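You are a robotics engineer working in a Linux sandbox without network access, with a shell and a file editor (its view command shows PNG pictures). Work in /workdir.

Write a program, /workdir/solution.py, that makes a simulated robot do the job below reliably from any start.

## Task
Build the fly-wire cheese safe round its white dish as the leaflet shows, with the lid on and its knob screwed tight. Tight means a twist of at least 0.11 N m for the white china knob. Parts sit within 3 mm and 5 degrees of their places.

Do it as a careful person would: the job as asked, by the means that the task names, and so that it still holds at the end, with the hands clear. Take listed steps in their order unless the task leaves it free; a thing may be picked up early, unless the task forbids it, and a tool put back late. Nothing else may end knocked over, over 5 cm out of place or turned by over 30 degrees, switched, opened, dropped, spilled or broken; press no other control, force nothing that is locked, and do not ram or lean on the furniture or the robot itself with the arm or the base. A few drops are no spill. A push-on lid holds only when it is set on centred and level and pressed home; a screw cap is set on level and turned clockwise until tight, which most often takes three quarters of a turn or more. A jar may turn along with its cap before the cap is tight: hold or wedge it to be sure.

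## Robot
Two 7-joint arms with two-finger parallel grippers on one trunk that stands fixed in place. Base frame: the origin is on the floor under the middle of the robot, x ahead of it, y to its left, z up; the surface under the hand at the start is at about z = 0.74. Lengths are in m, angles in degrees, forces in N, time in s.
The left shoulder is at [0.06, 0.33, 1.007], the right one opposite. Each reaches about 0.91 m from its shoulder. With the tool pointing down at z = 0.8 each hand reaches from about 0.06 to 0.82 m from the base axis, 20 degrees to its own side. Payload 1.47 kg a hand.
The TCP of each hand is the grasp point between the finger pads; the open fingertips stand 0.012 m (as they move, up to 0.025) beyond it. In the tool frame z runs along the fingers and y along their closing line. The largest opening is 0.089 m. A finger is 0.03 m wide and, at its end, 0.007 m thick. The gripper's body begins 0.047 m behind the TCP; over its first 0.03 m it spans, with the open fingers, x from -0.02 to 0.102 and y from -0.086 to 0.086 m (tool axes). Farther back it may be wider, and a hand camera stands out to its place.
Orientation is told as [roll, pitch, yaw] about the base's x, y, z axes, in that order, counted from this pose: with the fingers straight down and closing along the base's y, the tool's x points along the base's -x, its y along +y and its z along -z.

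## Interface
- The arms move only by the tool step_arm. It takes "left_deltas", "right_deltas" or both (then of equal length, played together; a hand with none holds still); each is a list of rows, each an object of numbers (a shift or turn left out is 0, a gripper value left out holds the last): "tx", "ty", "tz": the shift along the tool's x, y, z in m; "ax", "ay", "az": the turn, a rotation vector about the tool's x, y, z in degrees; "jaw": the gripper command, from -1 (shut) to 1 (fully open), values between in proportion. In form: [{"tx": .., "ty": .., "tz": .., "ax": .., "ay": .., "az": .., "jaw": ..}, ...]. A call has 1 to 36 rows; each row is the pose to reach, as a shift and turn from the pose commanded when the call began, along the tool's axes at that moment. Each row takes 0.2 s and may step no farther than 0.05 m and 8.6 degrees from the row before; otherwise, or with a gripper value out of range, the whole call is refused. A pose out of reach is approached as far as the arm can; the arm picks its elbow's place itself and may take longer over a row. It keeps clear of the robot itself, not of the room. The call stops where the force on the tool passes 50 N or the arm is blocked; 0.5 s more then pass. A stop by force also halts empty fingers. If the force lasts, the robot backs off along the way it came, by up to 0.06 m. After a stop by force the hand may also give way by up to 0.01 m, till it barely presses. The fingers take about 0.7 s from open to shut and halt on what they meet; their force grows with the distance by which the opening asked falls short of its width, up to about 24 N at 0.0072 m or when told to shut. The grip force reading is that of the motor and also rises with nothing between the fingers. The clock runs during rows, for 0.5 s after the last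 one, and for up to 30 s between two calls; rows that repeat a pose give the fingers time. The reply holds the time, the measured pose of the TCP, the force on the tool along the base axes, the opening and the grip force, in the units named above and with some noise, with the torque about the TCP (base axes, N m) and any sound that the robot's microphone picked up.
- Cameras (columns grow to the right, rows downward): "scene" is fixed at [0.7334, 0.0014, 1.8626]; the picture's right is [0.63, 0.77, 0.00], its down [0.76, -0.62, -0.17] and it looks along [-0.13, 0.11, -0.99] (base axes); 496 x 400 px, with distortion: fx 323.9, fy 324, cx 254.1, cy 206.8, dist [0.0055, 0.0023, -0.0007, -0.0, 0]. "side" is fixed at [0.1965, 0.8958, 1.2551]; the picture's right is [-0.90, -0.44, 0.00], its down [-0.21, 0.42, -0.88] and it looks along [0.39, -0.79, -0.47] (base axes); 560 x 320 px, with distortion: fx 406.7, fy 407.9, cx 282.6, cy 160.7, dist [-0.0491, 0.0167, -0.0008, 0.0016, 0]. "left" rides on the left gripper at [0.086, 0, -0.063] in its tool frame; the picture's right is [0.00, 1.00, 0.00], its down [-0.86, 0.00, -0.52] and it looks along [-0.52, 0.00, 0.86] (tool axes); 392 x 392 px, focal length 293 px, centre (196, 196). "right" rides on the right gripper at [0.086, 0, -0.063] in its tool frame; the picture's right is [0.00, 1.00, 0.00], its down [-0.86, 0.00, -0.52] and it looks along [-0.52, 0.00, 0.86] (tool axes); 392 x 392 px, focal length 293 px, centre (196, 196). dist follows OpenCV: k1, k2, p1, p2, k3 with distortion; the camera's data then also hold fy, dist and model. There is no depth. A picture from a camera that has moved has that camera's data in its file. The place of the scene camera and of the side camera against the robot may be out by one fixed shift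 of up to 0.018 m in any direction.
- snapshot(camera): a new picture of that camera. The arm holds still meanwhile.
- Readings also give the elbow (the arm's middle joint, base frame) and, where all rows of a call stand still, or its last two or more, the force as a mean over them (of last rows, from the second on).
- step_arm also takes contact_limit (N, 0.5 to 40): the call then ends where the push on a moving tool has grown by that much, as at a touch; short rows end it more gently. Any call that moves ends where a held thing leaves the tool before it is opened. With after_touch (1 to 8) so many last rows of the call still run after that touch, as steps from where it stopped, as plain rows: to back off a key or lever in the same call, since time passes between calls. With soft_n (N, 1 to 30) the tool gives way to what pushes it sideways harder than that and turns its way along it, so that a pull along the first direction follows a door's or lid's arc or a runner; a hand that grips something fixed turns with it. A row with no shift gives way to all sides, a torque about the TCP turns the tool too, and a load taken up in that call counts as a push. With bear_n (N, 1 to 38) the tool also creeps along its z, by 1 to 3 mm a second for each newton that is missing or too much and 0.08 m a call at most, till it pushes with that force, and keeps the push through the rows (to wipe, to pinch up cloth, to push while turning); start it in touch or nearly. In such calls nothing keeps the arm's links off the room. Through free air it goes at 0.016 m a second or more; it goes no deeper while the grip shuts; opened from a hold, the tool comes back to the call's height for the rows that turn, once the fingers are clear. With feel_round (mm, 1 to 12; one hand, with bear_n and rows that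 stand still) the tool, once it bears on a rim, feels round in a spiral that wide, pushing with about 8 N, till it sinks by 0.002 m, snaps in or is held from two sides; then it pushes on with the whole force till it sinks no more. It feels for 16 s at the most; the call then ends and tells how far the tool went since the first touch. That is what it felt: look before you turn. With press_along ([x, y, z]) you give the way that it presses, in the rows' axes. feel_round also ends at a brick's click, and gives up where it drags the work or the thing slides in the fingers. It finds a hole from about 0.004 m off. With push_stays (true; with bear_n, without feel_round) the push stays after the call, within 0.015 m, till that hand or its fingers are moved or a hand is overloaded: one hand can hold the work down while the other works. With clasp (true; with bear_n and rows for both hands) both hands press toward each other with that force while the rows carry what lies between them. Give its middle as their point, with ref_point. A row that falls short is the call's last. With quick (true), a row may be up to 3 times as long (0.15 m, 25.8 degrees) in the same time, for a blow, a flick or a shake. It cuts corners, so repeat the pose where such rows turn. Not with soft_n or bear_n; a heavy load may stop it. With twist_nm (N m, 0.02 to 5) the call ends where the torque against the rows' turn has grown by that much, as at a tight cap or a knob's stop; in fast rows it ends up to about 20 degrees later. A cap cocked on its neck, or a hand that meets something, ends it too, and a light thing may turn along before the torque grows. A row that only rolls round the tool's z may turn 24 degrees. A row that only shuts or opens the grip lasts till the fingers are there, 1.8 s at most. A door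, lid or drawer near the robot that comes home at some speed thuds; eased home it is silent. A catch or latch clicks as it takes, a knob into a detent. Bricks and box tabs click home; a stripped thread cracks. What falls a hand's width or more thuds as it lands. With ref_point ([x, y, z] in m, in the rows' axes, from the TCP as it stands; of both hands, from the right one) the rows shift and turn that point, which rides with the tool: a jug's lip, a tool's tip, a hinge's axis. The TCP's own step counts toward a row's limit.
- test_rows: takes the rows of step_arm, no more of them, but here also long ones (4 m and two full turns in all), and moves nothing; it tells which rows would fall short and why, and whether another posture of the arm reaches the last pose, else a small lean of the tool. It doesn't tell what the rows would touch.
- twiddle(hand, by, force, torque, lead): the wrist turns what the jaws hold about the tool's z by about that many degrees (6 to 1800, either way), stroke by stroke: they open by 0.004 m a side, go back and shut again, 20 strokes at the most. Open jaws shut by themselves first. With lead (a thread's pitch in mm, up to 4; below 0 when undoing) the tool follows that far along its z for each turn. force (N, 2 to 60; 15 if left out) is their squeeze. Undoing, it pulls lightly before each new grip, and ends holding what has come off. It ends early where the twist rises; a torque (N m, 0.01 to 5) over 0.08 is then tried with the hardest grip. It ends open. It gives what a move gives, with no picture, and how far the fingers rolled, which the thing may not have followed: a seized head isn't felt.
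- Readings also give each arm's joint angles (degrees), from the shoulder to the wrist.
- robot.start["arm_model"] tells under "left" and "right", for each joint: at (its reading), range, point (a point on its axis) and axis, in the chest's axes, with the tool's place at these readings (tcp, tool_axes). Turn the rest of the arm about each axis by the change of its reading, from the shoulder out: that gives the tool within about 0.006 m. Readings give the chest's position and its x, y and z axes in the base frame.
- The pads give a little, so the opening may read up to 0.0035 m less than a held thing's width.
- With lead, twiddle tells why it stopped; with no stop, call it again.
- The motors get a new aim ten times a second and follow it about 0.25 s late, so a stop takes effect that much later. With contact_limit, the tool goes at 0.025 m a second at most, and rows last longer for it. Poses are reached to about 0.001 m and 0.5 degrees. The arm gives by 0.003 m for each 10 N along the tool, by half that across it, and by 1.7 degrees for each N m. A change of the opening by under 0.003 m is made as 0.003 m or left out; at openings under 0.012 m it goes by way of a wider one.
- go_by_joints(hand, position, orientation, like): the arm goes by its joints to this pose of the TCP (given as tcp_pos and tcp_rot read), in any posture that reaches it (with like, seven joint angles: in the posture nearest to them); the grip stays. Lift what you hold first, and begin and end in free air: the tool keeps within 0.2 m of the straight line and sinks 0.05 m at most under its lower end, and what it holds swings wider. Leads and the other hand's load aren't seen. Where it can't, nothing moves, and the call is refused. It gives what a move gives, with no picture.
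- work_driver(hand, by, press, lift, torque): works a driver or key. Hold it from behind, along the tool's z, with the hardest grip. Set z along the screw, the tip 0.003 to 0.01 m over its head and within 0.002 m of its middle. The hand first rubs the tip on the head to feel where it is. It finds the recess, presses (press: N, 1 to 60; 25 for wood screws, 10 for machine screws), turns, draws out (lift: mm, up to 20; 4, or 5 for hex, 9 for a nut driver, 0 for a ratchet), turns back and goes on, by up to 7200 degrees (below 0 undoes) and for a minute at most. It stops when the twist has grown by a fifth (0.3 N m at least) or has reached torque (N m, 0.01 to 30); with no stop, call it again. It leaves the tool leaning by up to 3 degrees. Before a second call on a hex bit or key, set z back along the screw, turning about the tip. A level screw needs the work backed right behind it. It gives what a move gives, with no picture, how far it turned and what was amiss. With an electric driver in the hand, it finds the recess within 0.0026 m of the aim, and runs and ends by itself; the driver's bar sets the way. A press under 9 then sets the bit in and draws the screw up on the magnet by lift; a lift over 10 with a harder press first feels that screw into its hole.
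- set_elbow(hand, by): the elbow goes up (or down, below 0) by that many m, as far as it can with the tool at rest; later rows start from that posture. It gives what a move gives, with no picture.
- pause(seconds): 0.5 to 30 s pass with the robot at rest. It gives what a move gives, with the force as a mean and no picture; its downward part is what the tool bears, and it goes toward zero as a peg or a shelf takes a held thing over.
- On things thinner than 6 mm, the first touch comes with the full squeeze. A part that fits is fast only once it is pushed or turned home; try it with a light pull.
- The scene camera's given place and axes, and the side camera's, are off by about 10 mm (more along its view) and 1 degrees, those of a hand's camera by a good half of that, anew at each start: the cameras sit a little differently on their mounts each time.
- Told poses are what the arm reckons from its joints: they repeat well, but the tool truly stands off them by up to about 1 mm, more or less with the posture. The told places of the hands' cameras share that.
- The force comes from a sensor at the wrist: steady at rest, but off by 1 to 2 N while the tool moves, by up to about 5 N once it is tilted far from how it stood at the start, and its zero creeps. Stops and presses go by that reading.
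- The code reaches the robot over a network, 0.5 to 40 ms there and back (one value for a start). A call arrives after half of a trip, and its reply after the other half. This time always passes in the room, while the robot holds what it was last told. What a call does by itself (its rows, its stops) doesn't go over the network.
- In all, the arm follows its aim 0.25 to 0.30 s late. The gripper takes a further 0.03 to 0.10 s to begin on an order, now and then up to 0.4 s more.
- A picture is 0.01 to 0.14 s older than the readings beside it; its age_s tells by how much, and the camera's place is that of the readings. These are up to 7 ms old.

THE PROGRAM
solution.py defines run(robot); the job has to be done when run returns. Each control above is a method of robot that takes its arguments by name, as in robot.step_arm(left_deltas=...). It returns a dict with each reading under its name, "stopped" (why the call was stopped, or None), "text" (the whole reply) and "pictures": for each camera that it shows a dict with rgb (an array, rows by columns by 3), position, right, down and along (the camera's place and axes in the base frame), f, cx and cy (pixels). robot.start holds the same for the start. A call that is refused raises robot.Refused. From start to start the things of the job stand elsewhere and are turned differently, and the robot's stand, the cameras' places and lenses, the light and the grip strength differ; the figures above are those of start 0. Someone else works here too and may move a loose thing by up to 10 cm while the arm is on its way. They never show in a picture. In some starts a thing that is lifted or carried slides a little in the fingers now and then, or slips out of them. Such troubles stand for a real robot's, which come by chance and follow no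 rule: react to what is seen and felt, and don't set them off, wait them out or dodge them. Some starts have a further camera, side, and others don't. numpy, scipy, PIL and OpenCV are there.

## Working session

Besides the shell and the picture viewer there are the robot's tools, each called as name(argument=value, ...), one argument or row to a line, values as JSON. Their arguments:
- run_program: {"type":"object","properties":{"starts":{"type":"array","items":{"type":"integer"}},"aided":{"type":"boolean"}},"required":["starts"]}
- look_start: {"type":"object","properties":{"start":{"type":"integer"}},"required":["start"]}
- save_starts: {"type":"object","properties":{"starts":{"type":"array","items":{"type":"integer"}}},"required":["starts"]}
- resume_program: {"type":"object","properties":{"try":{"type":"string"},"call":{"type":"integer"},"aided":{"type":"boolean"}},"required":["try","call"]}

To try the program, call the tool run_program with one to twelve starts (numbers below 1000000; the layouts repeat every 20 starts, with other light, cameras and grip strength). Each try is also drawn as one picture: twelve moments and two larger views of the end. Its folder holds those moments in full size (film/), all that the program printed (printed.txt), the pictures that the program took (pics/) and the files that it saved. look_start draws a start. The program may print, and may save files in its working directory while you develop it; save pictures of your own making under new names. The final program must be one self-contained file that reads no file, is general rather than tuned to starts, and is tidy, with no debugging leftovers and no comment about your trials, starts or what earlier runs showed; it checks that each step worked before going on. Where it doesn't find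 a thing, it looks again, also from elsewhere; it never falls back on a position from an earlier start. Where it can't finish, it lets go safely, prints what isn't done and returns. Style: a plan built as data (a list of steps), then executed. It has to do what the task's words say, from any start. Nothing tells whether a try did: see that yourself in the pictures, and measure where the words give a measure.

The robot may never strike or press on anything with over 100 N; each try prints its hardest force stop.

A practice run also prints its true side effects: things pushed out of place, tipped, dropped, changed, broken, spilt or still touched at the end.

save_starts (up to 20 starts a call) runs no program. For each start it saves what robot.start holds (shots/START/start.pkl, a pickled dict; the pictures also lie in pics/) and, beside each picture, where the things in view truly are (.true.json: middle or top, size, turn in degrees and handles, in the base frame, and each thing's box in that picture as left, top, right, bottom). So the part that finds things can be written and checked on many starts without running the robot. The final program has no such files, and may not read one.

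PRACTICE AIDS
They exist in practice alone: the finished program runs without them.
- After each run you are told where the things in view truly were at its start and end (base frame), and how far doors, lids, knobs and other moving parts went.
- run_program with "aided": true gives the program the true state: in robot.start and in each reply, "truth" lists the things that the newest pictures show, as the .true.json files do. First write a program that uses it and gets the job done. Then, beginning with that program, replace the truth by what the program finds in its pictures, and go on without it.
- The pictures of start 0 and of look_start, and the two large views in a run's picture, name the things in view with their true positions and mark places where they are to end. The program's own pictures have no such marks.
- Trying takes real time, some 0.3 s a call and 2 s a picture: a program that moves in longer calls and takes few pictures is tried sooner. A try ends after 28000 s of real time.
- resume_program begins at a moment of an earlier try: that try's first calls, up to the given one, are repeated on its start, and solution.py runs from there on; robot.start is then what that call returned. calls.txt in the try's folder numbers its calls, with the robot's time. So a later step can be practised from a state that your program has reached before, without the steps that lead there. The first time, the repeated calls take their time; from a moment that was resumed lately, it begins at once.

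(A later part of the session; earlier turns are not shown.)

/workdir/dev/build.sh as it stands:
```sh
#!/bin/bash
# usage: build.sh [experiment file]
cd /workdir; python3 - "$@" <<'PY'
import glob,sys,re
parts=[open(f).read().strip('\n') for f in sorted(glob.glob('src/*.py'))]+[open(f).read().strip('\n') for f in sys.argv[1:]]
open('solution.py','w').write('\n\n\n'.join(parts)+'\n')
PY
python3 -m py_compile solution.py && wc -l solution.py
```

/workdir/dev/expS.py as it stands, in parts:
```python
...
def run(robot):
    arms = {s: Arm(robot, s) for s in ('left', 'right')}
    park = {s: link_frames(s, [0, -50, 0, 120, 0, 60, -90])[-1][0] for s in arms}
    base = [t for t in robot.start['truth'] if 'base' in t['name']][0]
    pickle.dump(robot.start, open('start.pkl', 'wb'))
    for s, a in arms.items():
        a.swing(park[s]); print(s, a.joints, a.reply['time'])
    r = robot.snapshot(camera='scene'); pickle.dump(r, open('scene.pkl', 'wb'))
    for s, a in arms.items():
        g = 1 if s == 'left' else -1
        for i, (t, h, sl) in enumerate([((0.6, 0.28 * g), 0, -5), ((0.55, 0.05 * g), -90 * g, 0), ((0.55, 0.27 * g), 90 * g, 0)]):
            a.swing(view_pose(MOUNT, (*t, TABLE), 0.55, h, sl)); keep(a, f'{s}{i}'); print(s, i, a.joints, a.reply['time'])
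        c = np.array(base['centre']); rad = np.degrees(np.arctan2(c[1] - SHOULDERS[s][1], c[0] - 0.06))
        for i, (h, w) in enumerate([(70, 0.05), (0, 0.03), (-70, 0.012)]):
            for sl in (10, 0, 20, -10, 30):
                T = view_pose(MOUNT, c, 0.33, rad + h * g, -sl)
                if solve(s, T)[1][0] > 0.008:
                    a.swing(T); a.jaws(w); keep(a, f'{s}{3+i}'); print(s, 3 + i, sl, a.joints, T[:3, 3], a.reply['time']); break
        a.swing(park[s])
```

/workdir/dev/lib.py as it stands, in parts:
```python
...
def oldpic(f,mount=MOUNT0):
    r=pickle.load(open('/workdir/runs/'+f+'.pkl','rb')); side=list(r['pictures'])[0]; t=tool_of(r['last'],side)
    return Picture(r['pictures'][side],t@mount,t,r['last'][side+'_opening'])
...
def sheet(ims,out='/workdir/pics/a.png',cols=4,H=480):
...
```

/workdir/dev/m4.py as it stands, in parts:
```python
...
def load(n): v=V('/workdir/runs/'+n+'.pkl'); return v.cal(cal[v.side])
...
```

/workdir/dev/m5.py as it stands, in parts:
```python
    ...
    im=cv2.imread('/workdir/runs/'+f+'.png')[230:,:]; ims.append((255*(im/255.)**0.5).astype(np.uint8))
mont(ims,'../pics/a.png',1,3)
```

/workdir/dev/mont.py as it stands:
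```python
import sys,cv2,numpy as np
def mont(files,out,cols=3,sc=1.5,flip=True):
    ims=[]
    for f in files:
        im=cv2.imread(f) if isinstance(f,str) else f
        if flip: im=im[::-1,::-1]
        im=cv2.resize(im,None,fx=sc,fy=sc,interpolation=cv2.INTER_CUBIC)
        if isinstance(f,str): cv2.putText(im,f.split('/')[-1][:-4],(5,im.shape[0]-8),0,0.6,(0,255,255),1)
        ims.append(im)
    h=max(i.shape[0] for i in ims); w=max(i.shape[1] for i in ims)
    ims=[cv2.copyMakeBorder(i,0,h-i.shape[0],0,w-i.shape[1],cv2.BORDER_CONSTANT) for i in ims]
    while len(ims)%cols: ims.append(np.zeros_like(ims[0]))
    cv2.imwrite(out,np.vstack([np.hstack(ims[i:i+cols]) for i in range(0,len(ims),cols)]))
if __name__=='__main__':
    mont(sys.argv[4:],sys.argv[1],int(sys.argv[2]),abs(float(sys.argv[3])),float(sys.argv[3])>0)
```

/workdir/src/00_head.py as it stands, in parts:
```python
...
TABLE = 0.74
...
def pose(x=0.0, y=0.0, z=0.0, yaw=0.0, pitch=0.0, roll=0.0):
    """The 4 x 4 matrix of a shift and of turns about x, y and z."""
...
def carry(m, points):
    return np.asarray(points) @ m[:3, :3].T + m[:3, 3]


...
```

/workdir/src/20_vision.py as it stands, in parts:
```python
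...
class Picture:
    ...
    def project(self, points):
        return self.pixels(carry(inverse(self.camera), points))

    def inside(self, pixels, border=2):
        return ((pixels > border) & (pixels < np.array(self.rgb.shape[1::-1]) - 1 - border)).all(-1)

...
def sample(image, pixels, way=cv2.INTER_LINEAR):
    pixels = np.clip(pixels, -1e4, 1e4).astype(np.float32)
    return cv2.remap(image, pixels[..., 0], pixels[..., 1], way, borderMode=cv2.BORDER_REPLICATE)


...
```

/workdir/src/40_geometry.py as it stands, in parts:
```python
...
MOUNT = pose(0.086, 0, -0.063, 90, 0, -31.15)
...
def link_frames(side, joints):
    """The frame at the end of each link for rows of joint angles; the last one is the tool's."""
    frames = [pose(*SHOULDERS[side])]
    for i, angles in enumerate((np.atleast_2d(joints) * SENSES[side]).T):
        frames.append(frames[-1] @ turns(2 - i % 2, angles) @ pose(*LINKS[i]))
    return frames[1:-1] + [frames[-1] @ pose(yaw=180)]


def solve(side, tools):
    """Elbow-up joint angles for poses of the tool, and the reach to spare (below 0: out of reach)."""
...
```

```bash
cd /workdir; for s in 0 1 2 3 4 5 6 7 8 9; do awk '{t[NR]=$2} END{printf "%.1f %.1f\n", t[25]-t[24], t[47]-t[46]}' runs/014_start$s/calls.txt; done; cd dev; cat > t.py <<'EOF'
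from lib import *
for s in range(10):
    r=pickle.load(open(f'/workdir/runs/014_start{s}/right0.pkl','rb'))['last']; print(s,r['left_joint angles'])
print(r['text'])
EOF
python3 t.py
```

```text
2.1 2.2
2.5 2.4
2.3 2.1
2.1 2.0
2.4 4.9
2.1 1.9
2.4 2.1
2.8 2.4
2.4 6.8
2.8 2.3
0 [0.5, -49.9, -0.2, 119.9, -0.4, 60.1, -89.7]
1 [0.5, -50.1, -0.1, 120.1, -0.4, 59.9, -89.7]
2 [0.8, -49.8, -0.4, 119.7, -0.5, 60.3, -89.8]
3 [0.9, -50.0, -0.5, 120.0, -0.5, 60.0, -89.7]
4 [0.5, -50.1, -0.1, 120.1, -0.6, 59.9, -89.8]
5 [0.8, -50.0, -0.4, 120.0, -0.6, 59.9, -89.8]
6 [0.5, -49.9, -0.3, 119.9, -0.3, 60.1, -89.7]
7 [0.0, -49.9, -0.1, 119.9, 0.2, 60.1, -90.0]
8 [0.9, -50.1, -0.4, 120.1, -0.7, 59.9, -89.3]
9 [0.5, -50.0, -0.2, 120.1, -0.4, 60.0, -89.5]
time: 41.7
left_tcp_pos: [0.4023, 0.3299, 1.3248]
left_tcp_rot: [-50.0, 0.1, 90.1]
left_contact_force: [0.3, -0.4, 0.2]
left_mean force: [0.39, -0.42, 0.33]
left_wrist_torque: [0.06, 0.07, 0.05]
left_opening: 0.0119
left_finger_force: 0.0
left_joint angles: [0.5, -50.0, -0.2, 120.1, -0.4, 60.0, -89.5]
left_elbow: [-0.1309, 0.3321, 1.2351]
right_tcp_pos: [0.5205, -0.2799, 1.1868]
right_tcp_rot: [0.1, 36.2, -179.9]
right_contact_force: [-0.3, -0.1, 0.3]
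right_mean force: [-0.15, -0.1, 0.35]
right_wrist_torque: [0.02, 0.0, 0.01]
right_opening: 0.0889
right_finger_force: 0.0
right_joint angles: [7.2, -27.9, 0.7, 122.3, -5.7, 49.8, 10.1]
right_elbow: [-0.0302, -0.3411, 1.29]
chest position: [0.0001, 0.0001, 1.007]
chest axes: [[1.0, 0.0, 0.0], [0.0, 1.0, 0.0], [0.0, 0.0, 1.0]]
```

```bash
cd /workdir; sed -i 's/\[0, -50, 0, 120, 0, 60, -90\]/[0, -42, 0, 125, 0, 60, 0]/; s/a.swing(park\[s\])$/a.swing(park[s]); print(s, "end", a.joints.round())/; s/keep(a, f.{s}{i}.); print(s, i, a.joints, a.reply\[.time.\])/keep(a, f"{s}{i}"); chk(a)/; s/; print(s, 3 + i, sl, a.joints, T\[:3, 3\], a.reply\[.time.\]); break/; chk(a); break/; s/print(s, a.joints, a.reply\[.time.\])/chk(a)/; s/; print(s, "end", a.joints.round())/; chk(a)/' dev/expS.py
cat >> dev/expS.py <<'EOF'
def chk(a):
    if np.abs(a.joints - solve(a.side, a.aim)[0][0]).max() > 15: print('FLIP', a.side, a.joints, a.reply['time'])
EOF
cat dev/expS.py | tail -25; dev/build.sh dev/expS.py; cd dev; python3 -c "
from lib import *
for q in ([0,-42,0,125,0,60,0],[0,-42,0,110,0,60,0],[0,-35,0,100,0,70,0]): print(link_frames('right',q)[-1][0][:3,3],link_frames('right',q)[5][0][:3,3])"
```

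```text
import pickle
def keep(arm, name):
    arm.rest(); r = arm.robot.snapshot(camera=arm.side); r['last'] = {k: v for k, v in arm.reply.items() if k != 'truth'}
    r.pop('truth', None); pickle.dump(r, open(name + '.pkl', 'wb'))
def run(robot):
    arms = {s: Arm(robot, s) for s in ('left', 'right')}
    park = {s: link_frames(s, [0, -42, 0, 125, 0, 60, 0])[-1][0] for s in arms}
    base = [t for t in robot.start['truth'] if 'base' in t['name']][0]
    pickle.dump(robot.start, open('start.pkl', 'wb'))
    for s, a in arms.items():
        a.swing(park[s]); chk(a)
    r = robot.snapshot(camera='scene'); pickle.dump(r, open('scene.pkl', 'wb'))
    for s, a in arms.items():
        g = 1 if s == 'left' else -1
        for i, (t, h, sl) in enumerate([((0.6, 0.28 * g), 0, -5), ((0.55, 0.05 * g), -90 * g, 0), ((0.55, 0.27 * g), 90 * g, 0)]):
            a.swing(view_pose(MOUNT, (*t, TABLE), 0.55, h, sl)); keep(a, f"{s}{i}"); chk(a)
        c = np.array(base['centre']); rad = np.degrees(np.arctan2(c[1] - SHOULDERS[s][1], c[0] - 0.06))
        for i, (h, w) in enumerate([(70, 0.05), (0, 0.03), (-70, 0.012)]):
            for sl in (10, 0, 20, -10, 30):
                T = view_pose(MOUNT, c, 0.33, rad + h * g, -sl)
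                if solve(s, T)[1][0] > 0.008:
                    a.swing(T); a.jaws(w); keep(a, f'{s}{3+i}'); chk(a); break
        a.swing(park[s]); chk(a)
def chk(a):
    if np.abs(a.joints - solve(a.side, a.aim)[0][0]).max() > 15: print('FLIP', a.side, a.joints, a.reply['time'])
604 solution.py
[ 0.4428 -0.33    1.227 ] [ 0.3525 -0.33    1.3468]
[ 0.4329 -0.33    1.3679] [ 0.3147 -0.33    1.4602]
[ 0.441  -0.33    1.3712] [ 0.3349 -0.33    1.4773]
```

run_program(
  starts=[10,11,12,13,14,15,16,17,18,19],
  aided=true,
)

```text
start 10: the program ran to its end; ended at 64 s after 47 calls; force stops 0; side effects: none; picture: runs/015_start10/film.png
truly, at the start (base frame, m): oak safe base middle [0.552, -0.063, 0.751], turned 100.0 degrees; grooved corner post middle [0.527, 0.282, 0.811], turned -89.0 degrees; fly-wire panel middle [0.63, 0.166, 0.798], turned -89.0 degrees; grooved corner post middle [0.528, 0.228, 0.811], turned 1.0 degrees; fly-wire panel middle [0.676, 0.167, 0.798], turned -89.0 degrees; grooved corner post middle [0.529, 0.174, 0.811], turned -89.0 degrees; fly-wire panel middle [0.722, 0.168, 0.798], turned -89.0 degrees; grooved corner post middle [0.53, 0.12, 0.811], turned -179.0 degrees; fly-wire panel middle [0.768, 0.169, 0.798], turned -89.0 degrees; white cheese dish middle [0.661, 0.331, 0.754], turned -28.0 degrees; square top frame middle [0.484, -0.331, 0.747], turned 94.0 degrees; green safe lid middle [0.671, -0.267, 0.759], turned -89.0 degrees; white china knob middle [0.809, -0.346, 0.754], turned -139.0 degrees; post rack middle [0.529, 0.201, 0.751], turned -89.0 degrees; panel rack middle [0.699, 0.167, 0.75], turned -89.0 degrees
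truly, at the end (base frame, m): oak safe base middle [0.552, -0.063, 0.751], turned 100.0 degrees; grooved corner post middle [0.527, 0.282, 0.811], turned -89.0 degrees; fly-wire panel middle [0.63, 0.166, 0.798], turned -89.0 degrees; grooved corner post middle [0.528, 0.228, 0.811], turned 1.0 degrees; fly-wire panel middle [0.676, 0.167, 0.798], turned -89.0 degrees; grooved corner post middle [0.529, 0.174, 0.811], turned -89.0 degrees; fly-wire panel middle [0.722, 0.168, 0.798], turned -89.0 degrees; grooved corner post middle [0.53, 0.12, 0.811], turned -179.0 degrees; fly-wire panel middle [0.768, 0.169, 0.798], turned -89.0 degrees; white cheese dish middle [0.661, 0.331, 0.754], turned -28.0 degrees; square top frame middle [0.484, -0.331, 0.747], turned 94.0 degrees; green safe lid middle [0.671, -0.267, 0.759], turned -89.0 degrees; white china knob middle [0.809, -0.346, 0.754], turned -139.0 degrees

start 11: the program ran to its end; ended at 64 s after 47 calls; force stops 0; side effects: none; picture: runs/015_start11/film.png
truly, at the start (base frame, m): oak safe base middle [0.63, -0.006, 0.751], turned -90.0 degrees; grooved corner post middle [0.533, 0.346, 0.811], turned -87.0 degrees; fly-wire panel middle [0.682, 0.222, 0.798], turned -107.0 degrees; grooved corner post middle [0.535, 0.292, 0.811], turned 3.0 degrees; fly-wire panel middle [0.726, 0.209, 0.798], turned -107.0 degrees; grooved corner post middle [0.538, 0.238, 0.811], turned -87.0 degrees; fly-wire panel middle [0.771, 0.195, 0.798], turned -107.0 degrees; grooved corner post middle [0.541, 0.184, 0.811], turned -177.0 degrees; fly-wire panel middle [0.815, 0.182, 0.798], turned -107.0 degrees; white cheese dish middle [0.756, 0.438, 0.754], turned 40.0 degrees;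 square top frame middle [0.539, -0.223, 0.747], turned -88.0 degrees; green safe lid middle [0.772, -0.236, 0.759], turned 15.0 degrees; white china knob middle [0.5, -0.078, 0.754], turned 117.0 degrees; post rack middle [0.537, 0.265, 0.751], turned -87.0 degrees; panel rack middle [0.749, 0.202, 0.75], turned -107.0 degrees
truly, at the end (base frame, m): oak safe base middle [0.63, -0.006, 0.751], turned -90.0 degrees; grooved corner post middle [0.533, 0.346, 0.811], turned -87.0 degrees; fly-wire panel middle [0.682, 0.222, 0.798], turned -107.0 degrees; grooved corner post middle [0.535, 0.292, 0.811], turned 3.0 degrees; fly-wire panel middle [0.726, 0.209, 0.798], turned -107.0 degrees; grooved corner post middle [0.538, 0.238, 0.811], turned -87.0 degrees; fly-wire panel middle [0.771, 0.195, 0.798], turned -107.0 degrees; grooved corner post middle [0.541, 0.184, 0.811], turned -177.0 degrees; fly-wire panel middle [0.815, 0.182, 0.798], turned -107.0 degrees; white cheese dish middle [0.756, 0.438, 0.754], turned 40.0 degrees; square top frame middle [0.539, -0.223, 0.747], turned -88.0 degrees; green safe lid middle [0.772, -0.236, 0.759], turned 15.0 degrees; white china knob middle [0.5, -0.078, 0.754], turned 117.0 degrees

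start 12: the program ran to its end; ended at 57 s after 39 calls; force stops 0; side effects: none; picture: runs/015_start12/film.png
truly, at the start (base frame, m): oak safe base middle [0.685, -0.132, 0.751], turned 85.0 degrees; grooved corner post middle [0.44, 0.211, 0.811], turned -70.0 degrees; fly-wire panel middle [0.627, 0.115, 0.798], turned -71.0 degrees; grooved corner post middle [0.458, 0.161, 0.811], turned 20.0 degrees; fly-wire panel middle [0.671, 0.129, 0.798], turned -71.0 degrees; grooved corner post middle [0.477, 0.11, 0.811], turned -70.0 degrees; fly-wire panel middle [0.714, 0.144, 0.798], turned -71.0 degrees; grooved corner post middle [0.495, 0.059, 0.811], turned -160.0 degrees; fly-wire panel middle [0.758, 0.159, 0.798], turned -71.0 degrees; white cheese dish middle [0.675, 0.324, 0.754], turned 175.0 degrees; square top frame middle [0.476, -0.182, 0.747], turned 177.0 degrees; green safe lid middle [0.743, -0.439, 0.759], turned 165.0 degrees; white china knob middle [0.608, -0.406, 0.754], turned 61.0 degrees; post rack middle [0.467, 0.135, 0.751], turned -70.0 degrees; panel rack middle [0.692, 0.137, 0.75], turned -71.0 degrees
truly, at the end (base frame, m): oak safe base middle [0.685, -0.132, 0.751], turned 85.0 degrees; grooved corner post middle [0.44, 0.211, 0.811], turned -70.0 degrees; fly-wire panel middle [0.627, 0.115, 0.798], turned -71.0 degrees; grooved corner post middle [0.458, 0.161, 0.811], turned 20.0 degrees; fly-wire panel middle [0.671, 0.129, 0.798], turned -71.0 degrees; grooved corner post middle [0.477, 0.11, 0.811], turned -70.0 degrees; fly-wire panel middle [0.714, 0.144, 0.798], turned -71.0 degrees; grooved corner post middle [0.495, 0.059, 0.811], turned -160.0 degrees; fly-wire panel middle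 [0.758, 0.159, 0.798], turned -71.0 degrees; white cheese dish middle [0.675, 0.324, 0.754], turned 175.0 degrees; square top frame middle [0.476, -0.182, 0.747], turned 177.0 degrees; green safe lid middle [0.743, -0.439, 0.759], turned 165.0 degrees; white china knob middle [0.608, -0.406, 0.754], turned 61.0 degrees

start 13: the program ran to its end; ended at 64 s after 47 calls; force stops 0; side effects: none; picture: runs/015_start13/film.png
truly, at the start (base frame, m): oak safe base middle [0.686, -0.046, 0.751], turned -92.0 degrees; grooved corner post middle [0.525, 0.228, 0.811], turned -101.0 degrees; fly-wire panel middle [0.709, 0.173, 0.798], turned -70.0 degrees; grooved corner post middle [0.515, 0.175, 0.811], turned -11.0 degrees; fly-wire panel middle [0.752, 0.189, 0.798], turned -70.0 degrees; grooved corner post middle [0.504, 0.122, 0.811], turned -101.0 degrees; fly-wire panel middle [0.796, 0.205, 0.798], turned -70.0 degrees; grooved corner post middle [0.493, 0.069, 0.811], turned 169.0 degrees; fly-wire panel middle [0.839, 0.221, 0.798], turned -70.0 degrees; white cheese dish middle [0.62, 0.388, 0.754], turned 1.0 degrees; square top frame middle [0.535, -0.315, 0.747], turned 6.0 degrees; green safe lid middle [0.748, -0.27, 0.759], turned -7.0 degrees; white china knob middle [0.74, -0.487, 0.754], turned -64.0 degrees; post rack middle [0.509, 0.148, 0.751], turned -101.0 degrees; panel rack middle [0.774, 0.197, 0.75], turned -70.0 degrees
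truly, at the end (base frame, m): oak safe base middle [0.686, -0.046, 0.751], turned -92.0 degrees; grooved corner post middle [0.525, 0.228, 0.811], turned -101.0 degrees; fly-wire panel middle [0.709, 0.173, 0.798], turned -70.0 degrees; grooved corner post middle [0.515, 0.175, 0.811], turned -11.0 degrees; fly-wire panel middle [0.752, 0.189, 0.798], turned -70.0 degrees; grooved corner post middle [0.504, 0.122, 0.811], turned -101.0 degrees; fly-wire panel middle [0.796, 0.205, 0.798], turned -70.0 degrees; grooved corner post middle [0.493, 0.069, 0.811], turned 169.0 degrees; fly-wire panel middle [0.839, 0.221, 0.798], turned -70.0 degrees; white cheese dish middle [0.62, 0.388, 0.754], turned 1.0 degrees; square top frame middle [0.535, -0.315, 0.747], turned 6.0 degrees; green safe lid middle [0.748, -0.27, 0.759], turned -7.0 degrees; white china knob middle [0.74, -0.487, 0.754], turned -64.0 degrees

start 14: the program ran to its end; ended at 66 s after 47 calls; force stops 0; side effects: none; picture: runs/015_start14/film.png
truly, at the start (base frame, m): oak safe base middle [0.591, 0.032, 0.751], turned -92.0 degrees; grooved corner post middle [0.516, 0.348, 0.811], turned -75.0 degrees; fly-wire panel middle [0.662, 0.273, 0.798], turned -79.0 degrees; grooved corner post middle [0.53, 0.296, 0.811], turned 15.0 degrees; fly-wire panel middle [0.707, 0.281, 0.798], turned -79.0 degrees; grooved corner post middle [0.544, 0.243, 0.811], turned -75.0 degrees; fly-wire panel middle [0.752, 0.29, 0.798], turned -79.0 degrees; grooved corner post middle [0.557, 0.191, 0.811], turned -165.0 degrees; fly-wire panel middle [0.797, 0.299, 0.798], turned -79.0 degrees; white cheese dish middle [0.583, 0.485, 0.754], turned 179.0 degrees; square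 top frame middle [0.52, -0.162, 0.747], turned -90.0 degrees; green safe lid middle [0.57, -0.346, 0.759], turned 86.0 degrees; white china knob middle [0.648, -0.151, 0.754], turned 104.0 degrees; post rack middle [0.537, 0.269, 0.751], turned -75.0 degrees; panel rack middle [0.73, 0.286, 0.75], turned -79.0 degrees
truly, at the end (base frame, m): oak safe base middle [0.591, 0.032, 0.751], turned -92.0 degrees; grooved corner post middle [0.516, 0.348, 0.811], turned -75.0 degrees; fly-wire panel middle [0.662, 0.273, 0.798], turned -79.0 degrees; grooved corner post middle [0.53, 0.296, 0.811], turned 15.0 degrees; fly-wire panel middle [0.707, 0.281, 0.798], turned -79.0 degrees; grooved corner post middle [0.544, 0.243, 0.811], turned -75.0 degrees; fly-wire panel middle [0.752, 0.29, 0.798], turned -79.0 degrees; grooved corner post middle [0.557, 0.191, 0.811], turned -165.0 degrees; fly-wire panel middle [0.797, 0.299, 0.798], turned -79.0 degrees; white cheese dish middle [0.583, 0.485, 0.754], turned 179.0 degrees; square top frame middle [0.52, -0.162, 0.747], turned -90.0 degrees; green safe lid middle [0.57, -0.346, 0.759], turned 86.0 degrees; white china knob middle [0.648, -0.151, 0.754], turned 104.0 degrees

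start 15: the program ran to its end; ended at 53 s after 39 calls; force stops 0; side effects: none; picture: runs/015_start15/film.png
truly, at the start (base frame, m): oak safe base middle [0.727, 0.053, 0.751], turned 104.0 degrees; grooved corner post middle [0.568, 0.339, 0.811], turned -92.0 degrees; fly-wire panel middle [0.679, 0.267, 0.798], turned -82.0 degrees; grooved corner post middle [0.566, 0.285, 0.811], turned -2.0 degrees; fly-wire panel middle [0.725, 0.273, 0.798], turned -82.0 degrees; grooved corner post middle [0.564, 0.231, 0.811], turned -92.0 degrees; fly-wire panel middle [0.77, 0.279, 0.798], turned -82.0 degrees; grooved corner post middle [0.563, 0.177, 0.811], turned 178.0 degrees; fly-wire panel middle [0.816, 0.286, 0.798], turned -82.0 degrees; white cheese dish middle [0.76, 0.461, 0.754], turned 58.0 degrees; square top frame middle [0.547, -0.204, 0.747], turned -3.0 degrees; green safe lid middle [0.738, -0.21, 0.759], turned -6.0 degrees; white china knob middle [0.603, -0.384, 0.754], turned -172.0 degrees; post rack middle [0.565, 0.258, 0.751], turned -92.0 degrees
truly, at the end (base frame, m): oak safe base middle [0.727, 0.053, 0.751], turned 104.0 degrees; grooved corner post middle [0.568, 0.339, 0.811], turned -92.0 degrees; fly-wire panel middle [0.679, 0.267, 0.798], turned -82.0 degrees; grooved corner post middle [0.566, 0.285, 0.811], turned -2.0 degrees; fly-wire panel middle [0.725, 0.273, 0.798], turned -82.0 degrees; grooved corner post middle [0.564, 0.231, 0.811], turned -92.0 degrees; fly-wire panel middle [0.77, 0.279, 0.798], turned -82.0 degrees; grooved corner post middle [0.563, 0.177, 0.811], turned 178.0 degrees; fly-wire panel middle [0.816, 0.286, 0.798], turned -82.0 degrees; white cheese dish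 middle [0.76, 0.461, 0.754], turned 58.0 degrees; square top frame middle [0.547, -0.204, 0.747], turned -3.0 degrees; green safe lid middle [0.738, -0.21, 0.759], turned -6.0 degrees; white china knob middle [0.603, -0.384, 0.754], turned -172.0 degrees; living room light switch middle [0.6, -0.487, 1.15], slid to -0.0 (shut 0.0, open 0.003)
truly, parts that move: living room light switch slides from 0 (shut) to 3 (open) mm: -0 at the start, -0 to -0 on the way, -0 at the end

start 16: the program ran to its end; ended at 69 s after 47 calls; force stops 0; side effects: none; picture: runs/015_start16/film.png
truly, at the start (base frame, m): oak safe base middle [0.601, -0.054, 0.751], turned 177.0 degrees; grooved corner post middle [0.535, 0.241, 0.811], turned -87.0 degrees; fly-wire panel middle [0.634, 0.147, 0.798], turned -91.0 degrees; grooved corner post middle [0.538, 0.187, 0.811], turned 3.0 degrees; fly-wire panel middle [0.68, 0.147, 0.798], turned -91.0 degrees; grooved corner post middle [0.54, 0.133, 0.811], turned -87.0 degrees; fly-wire panel middle [0.726, 0.146, 0.798], turned -91.0 degrees; grooved corner post middle [0.543, 0.079, 0.811], turned -177.0 degrees; fly-wire panel middle [0.772, 0.146, 0.798], turned -91.0 degrees; white cheese dish middle [0.633, 0.382, 0.754], turned 26.0 degrees; square top frame middle [0.558, -0.294, 0.747], turned -85.0 degrees; green safe lid middle [0.784, -0.314, 0.759], turned -165.0 degrees; white china knob middle [0.55, -0.437, 0.754], turned 159.0 degrees; post rack middle [0.539, 0.16, 0.751], turned -87.0 degrees; panel rack middle [0.703, 0.147, 0.75], turned -91.0 degrees
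truly, at the end (base frame, m): oak safe base middle [0.601, -0.054, 0.751], turned 177.0 degrees; grooved corner post middle [0.535, 0.241, 0.811], turned -87.0 degrees; fly-wire panel middle [0.634, 0.147, 0.798], turned -91.0 degrees; grooved corner post middle [0.538, 0.187, 0.811], turned 3.0 degrees; fly-wire panel middle [0.68, 0.147, 0.798], turned -91.0 degrees; grooved corner post middle [0.54, 0.133, 0.811], turned -87.0 degrees; fly-wire panel middle [0.726, 0.146, 0.798], turned -91.0 degrees; grooved corner post middle [0.543, 0.079, 0.811], turned -177.0 degrees; fly-wire panel middle [0.772, 0.146, 0.798], turned -91.0 degrees; white cheese dish middle [0.633, 0.382, 0.754], turned 26.0 degrees; square top frame middle [0.558, -0.294, 0.747], turned -85.0 degrees; green safe lid middle [0.784, -0.314, 0.759], turned -165.0 degrees; white china knob middle [0.55, -0.437, 0.754], turned 159.0 degrees; living room light switch middle [0.6, -0.587, 1.15], slid to -0.0 (shut 0.0, open 0.003)
truly, parts that move: living room light switch slides from 0 (shut) to 3 (open) mm: -0 at the start, -0 to -0 on the way, -0 at the end

start 17: the program ran to its end; ended at 55 s after 39 calls; force stops 0; side effects: none; picture: runs/015_start17/film.png
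truly, at the start (base frame, m): oak safe base middle [0.736, -0.085, 0.751], turned 95.0 degrees; grooved corner post middle [0.454, 0.235, 0.811], turned -64.0 degrees; fly-wire panel middle [0.599, 0.135, 0.798], turned -91.0 degrees; grooved corner post middle [0.477, 0.187, 0.811], turned 26.0 degrees; fly-wire panel middle [0.645, 0.135, 0.798], turned -91.0 degrees; grooved corner post middle [0.5, 0.138, 0.811], turned -64.0 degrees; fly-wire panel middle [0.691, 0.134, 0.798], turned -91.0 degrees; grooved corner post middle [0.524, 0.089, 0.811], turned -154.0 degrees; fly-wire panel middle [0.737, 0.133, 0.798], turned -91.0 degrees; white cheese dish middle [0.707, 0.308, 0.754], turned -102.0 degrees; square top frame middle [0.548, -0.3, 0.747], turned -176.0 degrees; green safe lid middle [0.804, -0.393, 0.759], turned -99.0 degrees; white china knob middle [0.589, -0.491, 0.754], turned 78.0 degrees; post rack middle [0.489, 0.162, 0.751], turned -64.0 degrees; living room light switch middle [0.55, -0.637, 1.15], slid to -0.0 (shut 0.0, open 0.003); panel rack middle [0.668, 0.134, 0.75], turned -91.0 degrees
truly, at the end (base frame, m): oak safe base middle [0.736, -0.085, 0.751], turned 95.0 degrees; grooved corner post middle [0.454, 0.235, 0.811], turned -64.0 degrees; fly-wire panel middle [0.599, 0.135, 0.798], turned -91.0 degrees; grooved corner post middle [0.477, 0.187, 0.811], turned 26.0 degrees; fly-wire panel middle [0.645, 0.135, 0.798], turned -91.0 degrees; grooved corner post middle [0.5, 0.138, 0.811], turned -64.0 degrees; fly-wire panel middle [0.691, 0.134, 0.798], turned -91.0 degrees; grooved corner post middle [0.524, 0.089, 0.811], turned -154.0 degrees; fly-wire panel middle [0.737, 0.133, 0.798], turned -91.0 degrees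; white cheese dish middle [0.707, 0.308, 0.754], turned -102.0 degrees; square top frame middle [0.548, -0.3, 0.747], turned -176.0 degrees; green safe lid middle [0.804, -0.393, 0.759], turned -99.0 degrees; white china knob middle [0.589, -0.491, 0.754], turned 78.0 degrees; living room light switch middle [0.55, -0.637, 1.15], slid to -0.0 (shut 0.0, open 0.003)
truly, parts that move: living room light switch slides from 0 (shut) to 3 (open) mm: -0 at the start, -0 to -0 on the way, -0 at the end

start 18: the program ran to its end; ended at 66 s after 47 calls; force stops 0; side effects: none; picture: runs/015_start18/film.png
truly, at the start (base frame, m): oak safe base middle [0.656, -0.011, 0.751], turned -89.0 degrees; grooved corner post middle [0.501, 0.281, 0.811], turned -80.0 degrees; fly-wire panel middle [0.639, 0.227, 0.798], turned -86.0 degrees; grooved corner post middle [0.511, 0.228, 0.811], turned 10.0 degrees; fly-wire panel middle [0.685, 0.23, 0.798], turned -86.0 degrees; grooved corner post middle [0.52, 0.175, 0.811], turned -80.0 degrees; fly-wire panel middle [0.731, 0.234, 0.798], turned -86.0 degrees; grooved corner post middle [0.53, 0.121, 0.811], turned -170.0 degrees; fly-wire panel middle [0.777, 0.237, 0.798], turned -86.0 degrees; white cheese dish middle [0.698, 0.411, 0.754], turned 134.0 degrees; square top frame middle [0.589, -0.268, 0.747], turned -101.0 degrees; green safe lid middle [0.786, -0.197, 0.759], turned -90.0 degrees; white china knob middle [0.57, -0.471, 0.754], turned -28.0 degrees; post rack middle [0.515, 0.201, 0.751], turned -80.0 degrees; panel rack middle [0.708, 0.232, 0.75], turned -86.0 degrees; living room light switch middle [0.6, -0.537, 1.15], slid to -0.0 (shut 0.0, open 0.003)
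truly, at the end (base frame, m): oak safe base middle [0.656, -0.011, 0.751], turned -89.0 degrees; grooved corner post middle [0.501, 0.281, 0.811], turned -80.0 degrees; fly-wire panel middle [0.639, 0.227, 0.798], turned -86.0 degrees; grooved corner post middle [0.511, 0.228, 0.811], turned 10.0 degrees; fly-wire panel middle [0.685, 0.23, 0.798], turned -86.0 degrees; grooved corner post middle [0.52, 0.175, 0.811], turned -80.0 degrees; fly-wire panel middle [0.731, 0.234, 0.798], turned -86.0 degrees; grooved corner post middle [0.53, 0.121, 0.811], turned -170.0 degrees; fly-wire panel middle [0.777, 0.237, 0.798], turned -86.0 degrees; white cheese dish middle [0.698, 0.411, 0.754], turned 134.0 degrees; square top frame middle [0.589, -0.268, 0.747], turned -101.0 degrees; green safe lid middle [0.786, -0.197, 0.759], turned -90.0 degrees; white china knob middle [0.57, -0.471, 0.754], turned -28.0 degrees; living room light switch middle [0.6, -0.537, 1.15], slid to -0.0 (shut 0.0, open 0.003)
truly, parts that move: living room light switch slides from 0 (shut) to 3 (open) mm: -0 at the start, -0 to -0 on the way, -0 at the end

start 19: the program ran to its end; ended at 65 s after 47 calls; force stops 0; side effects: none; picture: runs/015_start19/film.png
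truly, at the start (base frame, m): oak safe base middle [0.471, 0.056, 0.751], turned 89.0 degrees; grooved corner post middle [0.398, 0.363, 0.811], turned -78.0 degrees; fly-wire panel middle [0.621, 0.284, 0.798], turned -99.0 degrees; grooved corner post middle [0.409, 0.31, 0.811], turned 12.0 degrees; fly-wire panel middle [0.666, 0.277, 0.798], turned -99.0 degrees; grooved corner post middle [0.421, 0.257, 0.811], turned -78.0 degrees; fly-wire panel middle [0.712, 0.269, 0.798], turned -99.0 degrees; grooved corner post middle [0.432, 0.204, 0.811], turned -168.0 degrees; fly-wire panel middle [0.757, 0.262, 0.798], turned -99.0 degrees; white cheese dish middle [0.706, 0.475, 0.754], turned 20.0 degrees; square top frame middle [0.567, -0.198, 0.747], turned 89.0 degrees; green safe lid middle [0.686, 0.061, 0.759], turned 155.0 degrees; white china knob middle [0.748, -0.102, 0.754], turned -155.0 degrees; post rack middle [0.415, 0.283, 0.751], turned -78.0 degrees; panel rack middle [0.689, 0.273, 0.75], turned -99.0 degrees; living room light switch middle [0.5, -0.487, 1.15], slid to -0.0 (shut 0.0, open 0.003)
truly, at the end (base frame, m): oak safe base middle [0.471, 0.056, 0.751], turned 89.0 degrees; grooved corner post middle [0.398, 0.363, 0.811], turned -78.0 degrees; fly-wire panel middle [0.621, 0.284, 0.798], turned -99.0 degrees; grooved corner post middle [0.409, 0.31, 0.811], turned 12.0 degrees; fly-wire panel middle [0.666, 0.277, 0.798], turned -99.0 degrees; grooved corner post middle [0.421, 0.257, 0.811], turned -78.0 degrees; fly-wire panel middle [0.712, 0.269, 0.798], turned -99.0 degrees; grooved corner post middle [0.432, 0.204, 0.811], turned -168.0 degrees; fly-wire panel middle [0.757, 0.262, 0.798], turned -99.0 degrees;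 white cheese dish middle [0.706, 0.475, 0.754], turned 20.0 degrees; square top frame middle [0.567, -0.198, 0.747], turned 89.0 degrees; green safe lid middle [0.686, 0.061, 0.759], turned 155.0 degrees; white china knob middle [0.748, -0.102, 0.754], turned -155.0 degrees; living room light switch middle [0.5, -0.487, 1.15], slid to -0.0 (shut 0.0, open 0.003)
truly, parts that move: living room light switch slides from 0 (shut) to 3 (open) mm: -0 at the start, -0 to -0 on the way, -0 at the end
```

```bash
cd /workdir; cat >> dev/lib.py <<'EOF'
def rdir(s): return f"{'014' if s<10 else '015'}_start{s}"
def survey(s,side,i,mount=MOUNT): return oldpic(f'{rdir(s)}/{side}{i}',mount)
def truth(s):
    out={}
    for t in pickle.load(open(f'/workdir/runs/{rdir(s)}/start.pkl','rb'))['truth']:
        n=t['name']; k=('post_rack' if n=='post rack' else 'panel_rack' if n=='panel rack' else 'post' if 'post' in n else 'panel' if 'panel' in n else 'base' if 'base' in n else 'frame' if 'frame' in n else 'lid' if 'lid' in n else 'dish' if 'dish' in n else 'knob' if 'knob' in n else n)
        out.setdefault(k,[]).append(pose(*t['centre'][:2],TABLE,t.get('yaw',0)))
    if 'panel_rack' not in out: 
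        p=out['panel'][0].copy(); p[:3,3]=np.mean([m[:3,3] for m in out['panel']],0); out['panel_rack']=[p]
    return out
EOF
cd dev; cat > t.py <<'EOF'
from lib import *
ims=[]
for s in (0,4,13,18):
    for side in ('left','right'):
        for i in range(3): ims.append(survey(s,side,i).rgb[:,:,::-1].copy())
sheet(ims,cols=6,H=330)
EOF
python3 t.py
```

```text
(no output)
```

View /workdir/pics/a.png

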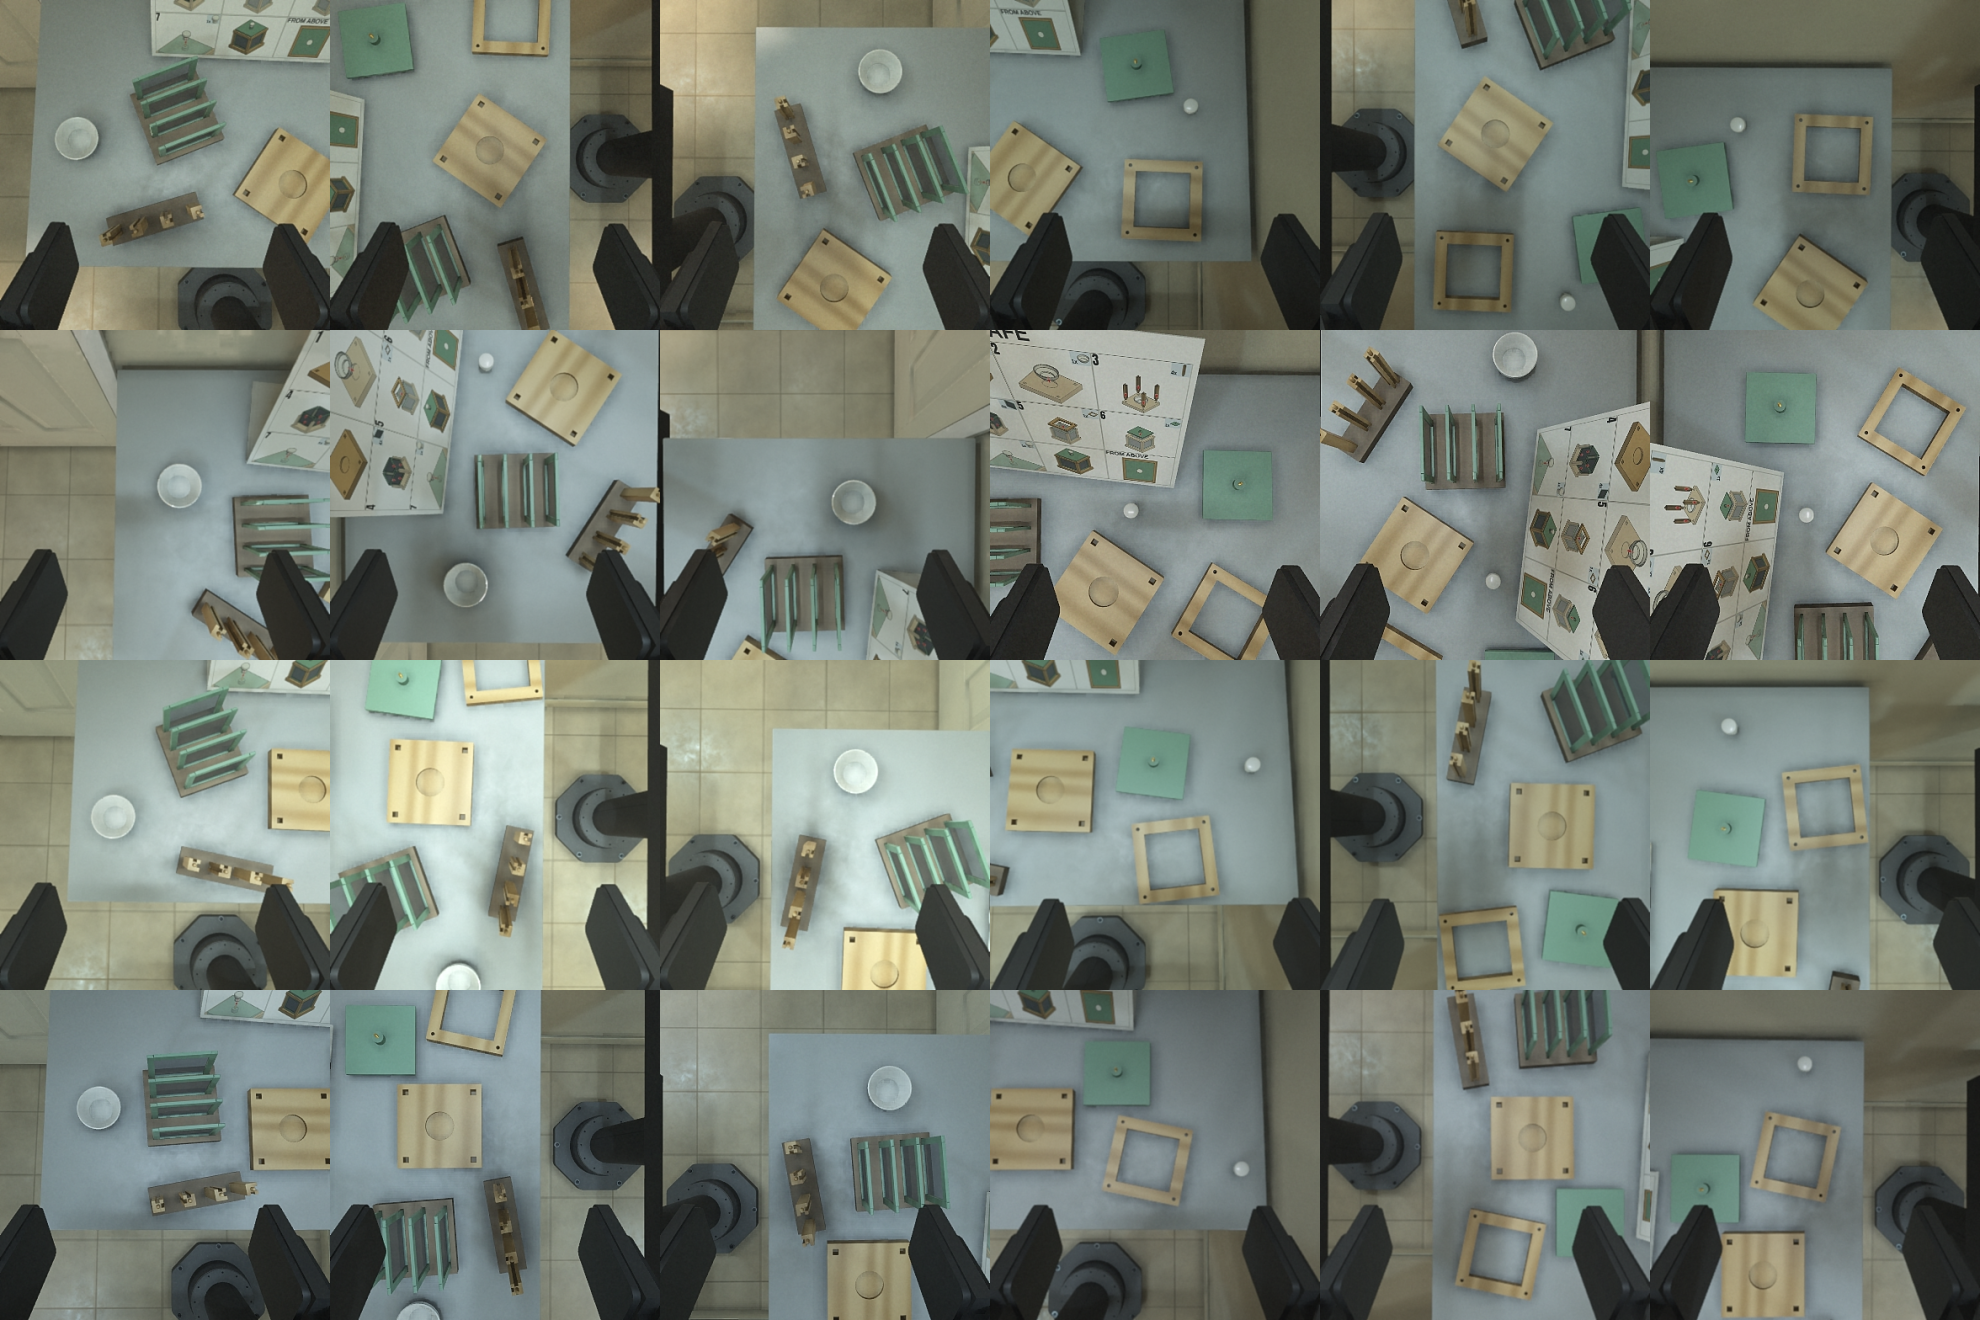

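```bash
cd /workdir/dev; cat > t.py <<'EOF'
from lib import *
import matplotlib; matplotlib.use('Agg'); import matplotlib.pyplot as plt
def feats(p):
    L=np.log(cv2.GaussianBlur(p.rgb.astype(np.float32),(0,0),0.8)+6)
    return np.stack([L[...,0]-L[...,2],L[...,1]-(L[...,0]+L[...,2])/2,L.mean(2)],-1)
probe={'base':[(x,y,.022) for x in(-.05,0,.05) for y in(-.05,.05)],'frame':[(0,.072,.014),(0,-.072,.014),(.072,0,.014),(-.072,0,.014)],'lid':[(x,y,.015) for x in(-.05,.05) for y in(-.05,.05)],
 'dish':[(0,0,.01),(.025,0,.015),(-.025,0,.015),(0,.025,.015),(0,-.025,.015)],'knob':[(0,0,.026)],'post_rack':[(x,y,.022) for x in(-.055,0,.055) for y in(-.02,.02)],'panel_rack':[(x,y,.02) for x in(-.074,.074) for y in(-.046,0,.046)]}
D={k:[] for k in list(probe)+['table','floor']}
for s in range(20):
    T=truth(s)
    for side in('left','right'):
        for i in range(3):
            p=survey(s,side,i); f=feats(p)
            g=np.array([(x,y,TABLE) for x in np.arange(.4,.85,.01) for y in np.arange(-.45,.45,.01)]); px=p.project(g); ok=p.inside(px)&(px[:,1]<260)
            v=sample(f,px[ok][None])[0]; v=v[v[:,0]<np.percentile(v[:,0],60)]; v=v[v[:,1]<np.percentile(v[:,1],80)]; tab=np.median(v,0); D['table']+=list(v[::60]-tab)
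            for k,pts in probe.items():
                if k not in T: continue
                px=p.project(carry(T[k][0],pts)); ok=p.inside(px)&(px[:,1]<260)
                if ok.all(): D[k].append(np.median(sample(f,px[None])[0],0)-tab)
            px=p.project(np.array([(.2,y,TABLE) for y in(-.3,-.2,.2,.3)])); ok=p.inside(px)&(px[:,1]<260)
            if ok.any(): D['floor']+=list(sample(f,px[ok][None])[0]-tab)
fig,ax=plt.subplots(1,2,figsize=(16,7))
for k,v in D.items():
    v=np.array(v); print(k,len(v),np.percentile(v,[3,50,97],axis=0).T.round(2).tolist()); ax[0].plot(v[:,0],v[:,1],'.',label=k); ax[1].plot(v[:,0],v[:,2],'.')
ax[0].legend(); plt.tight_layout(); plt.savefig('../pics/a.png',dpi=80)
EOF
python3 t.py
```

```text
Traceback (most recent call last):
  File "/workdir/dev/t.py", line 2, in <module>
    import matplotlib; matplotlib.use('Agg'); import matplotlib.pyplot as plt
    ^^^^^^^^^^^^^^^^^
ModuleNotFoundError: No module named 'matplotlib'
```

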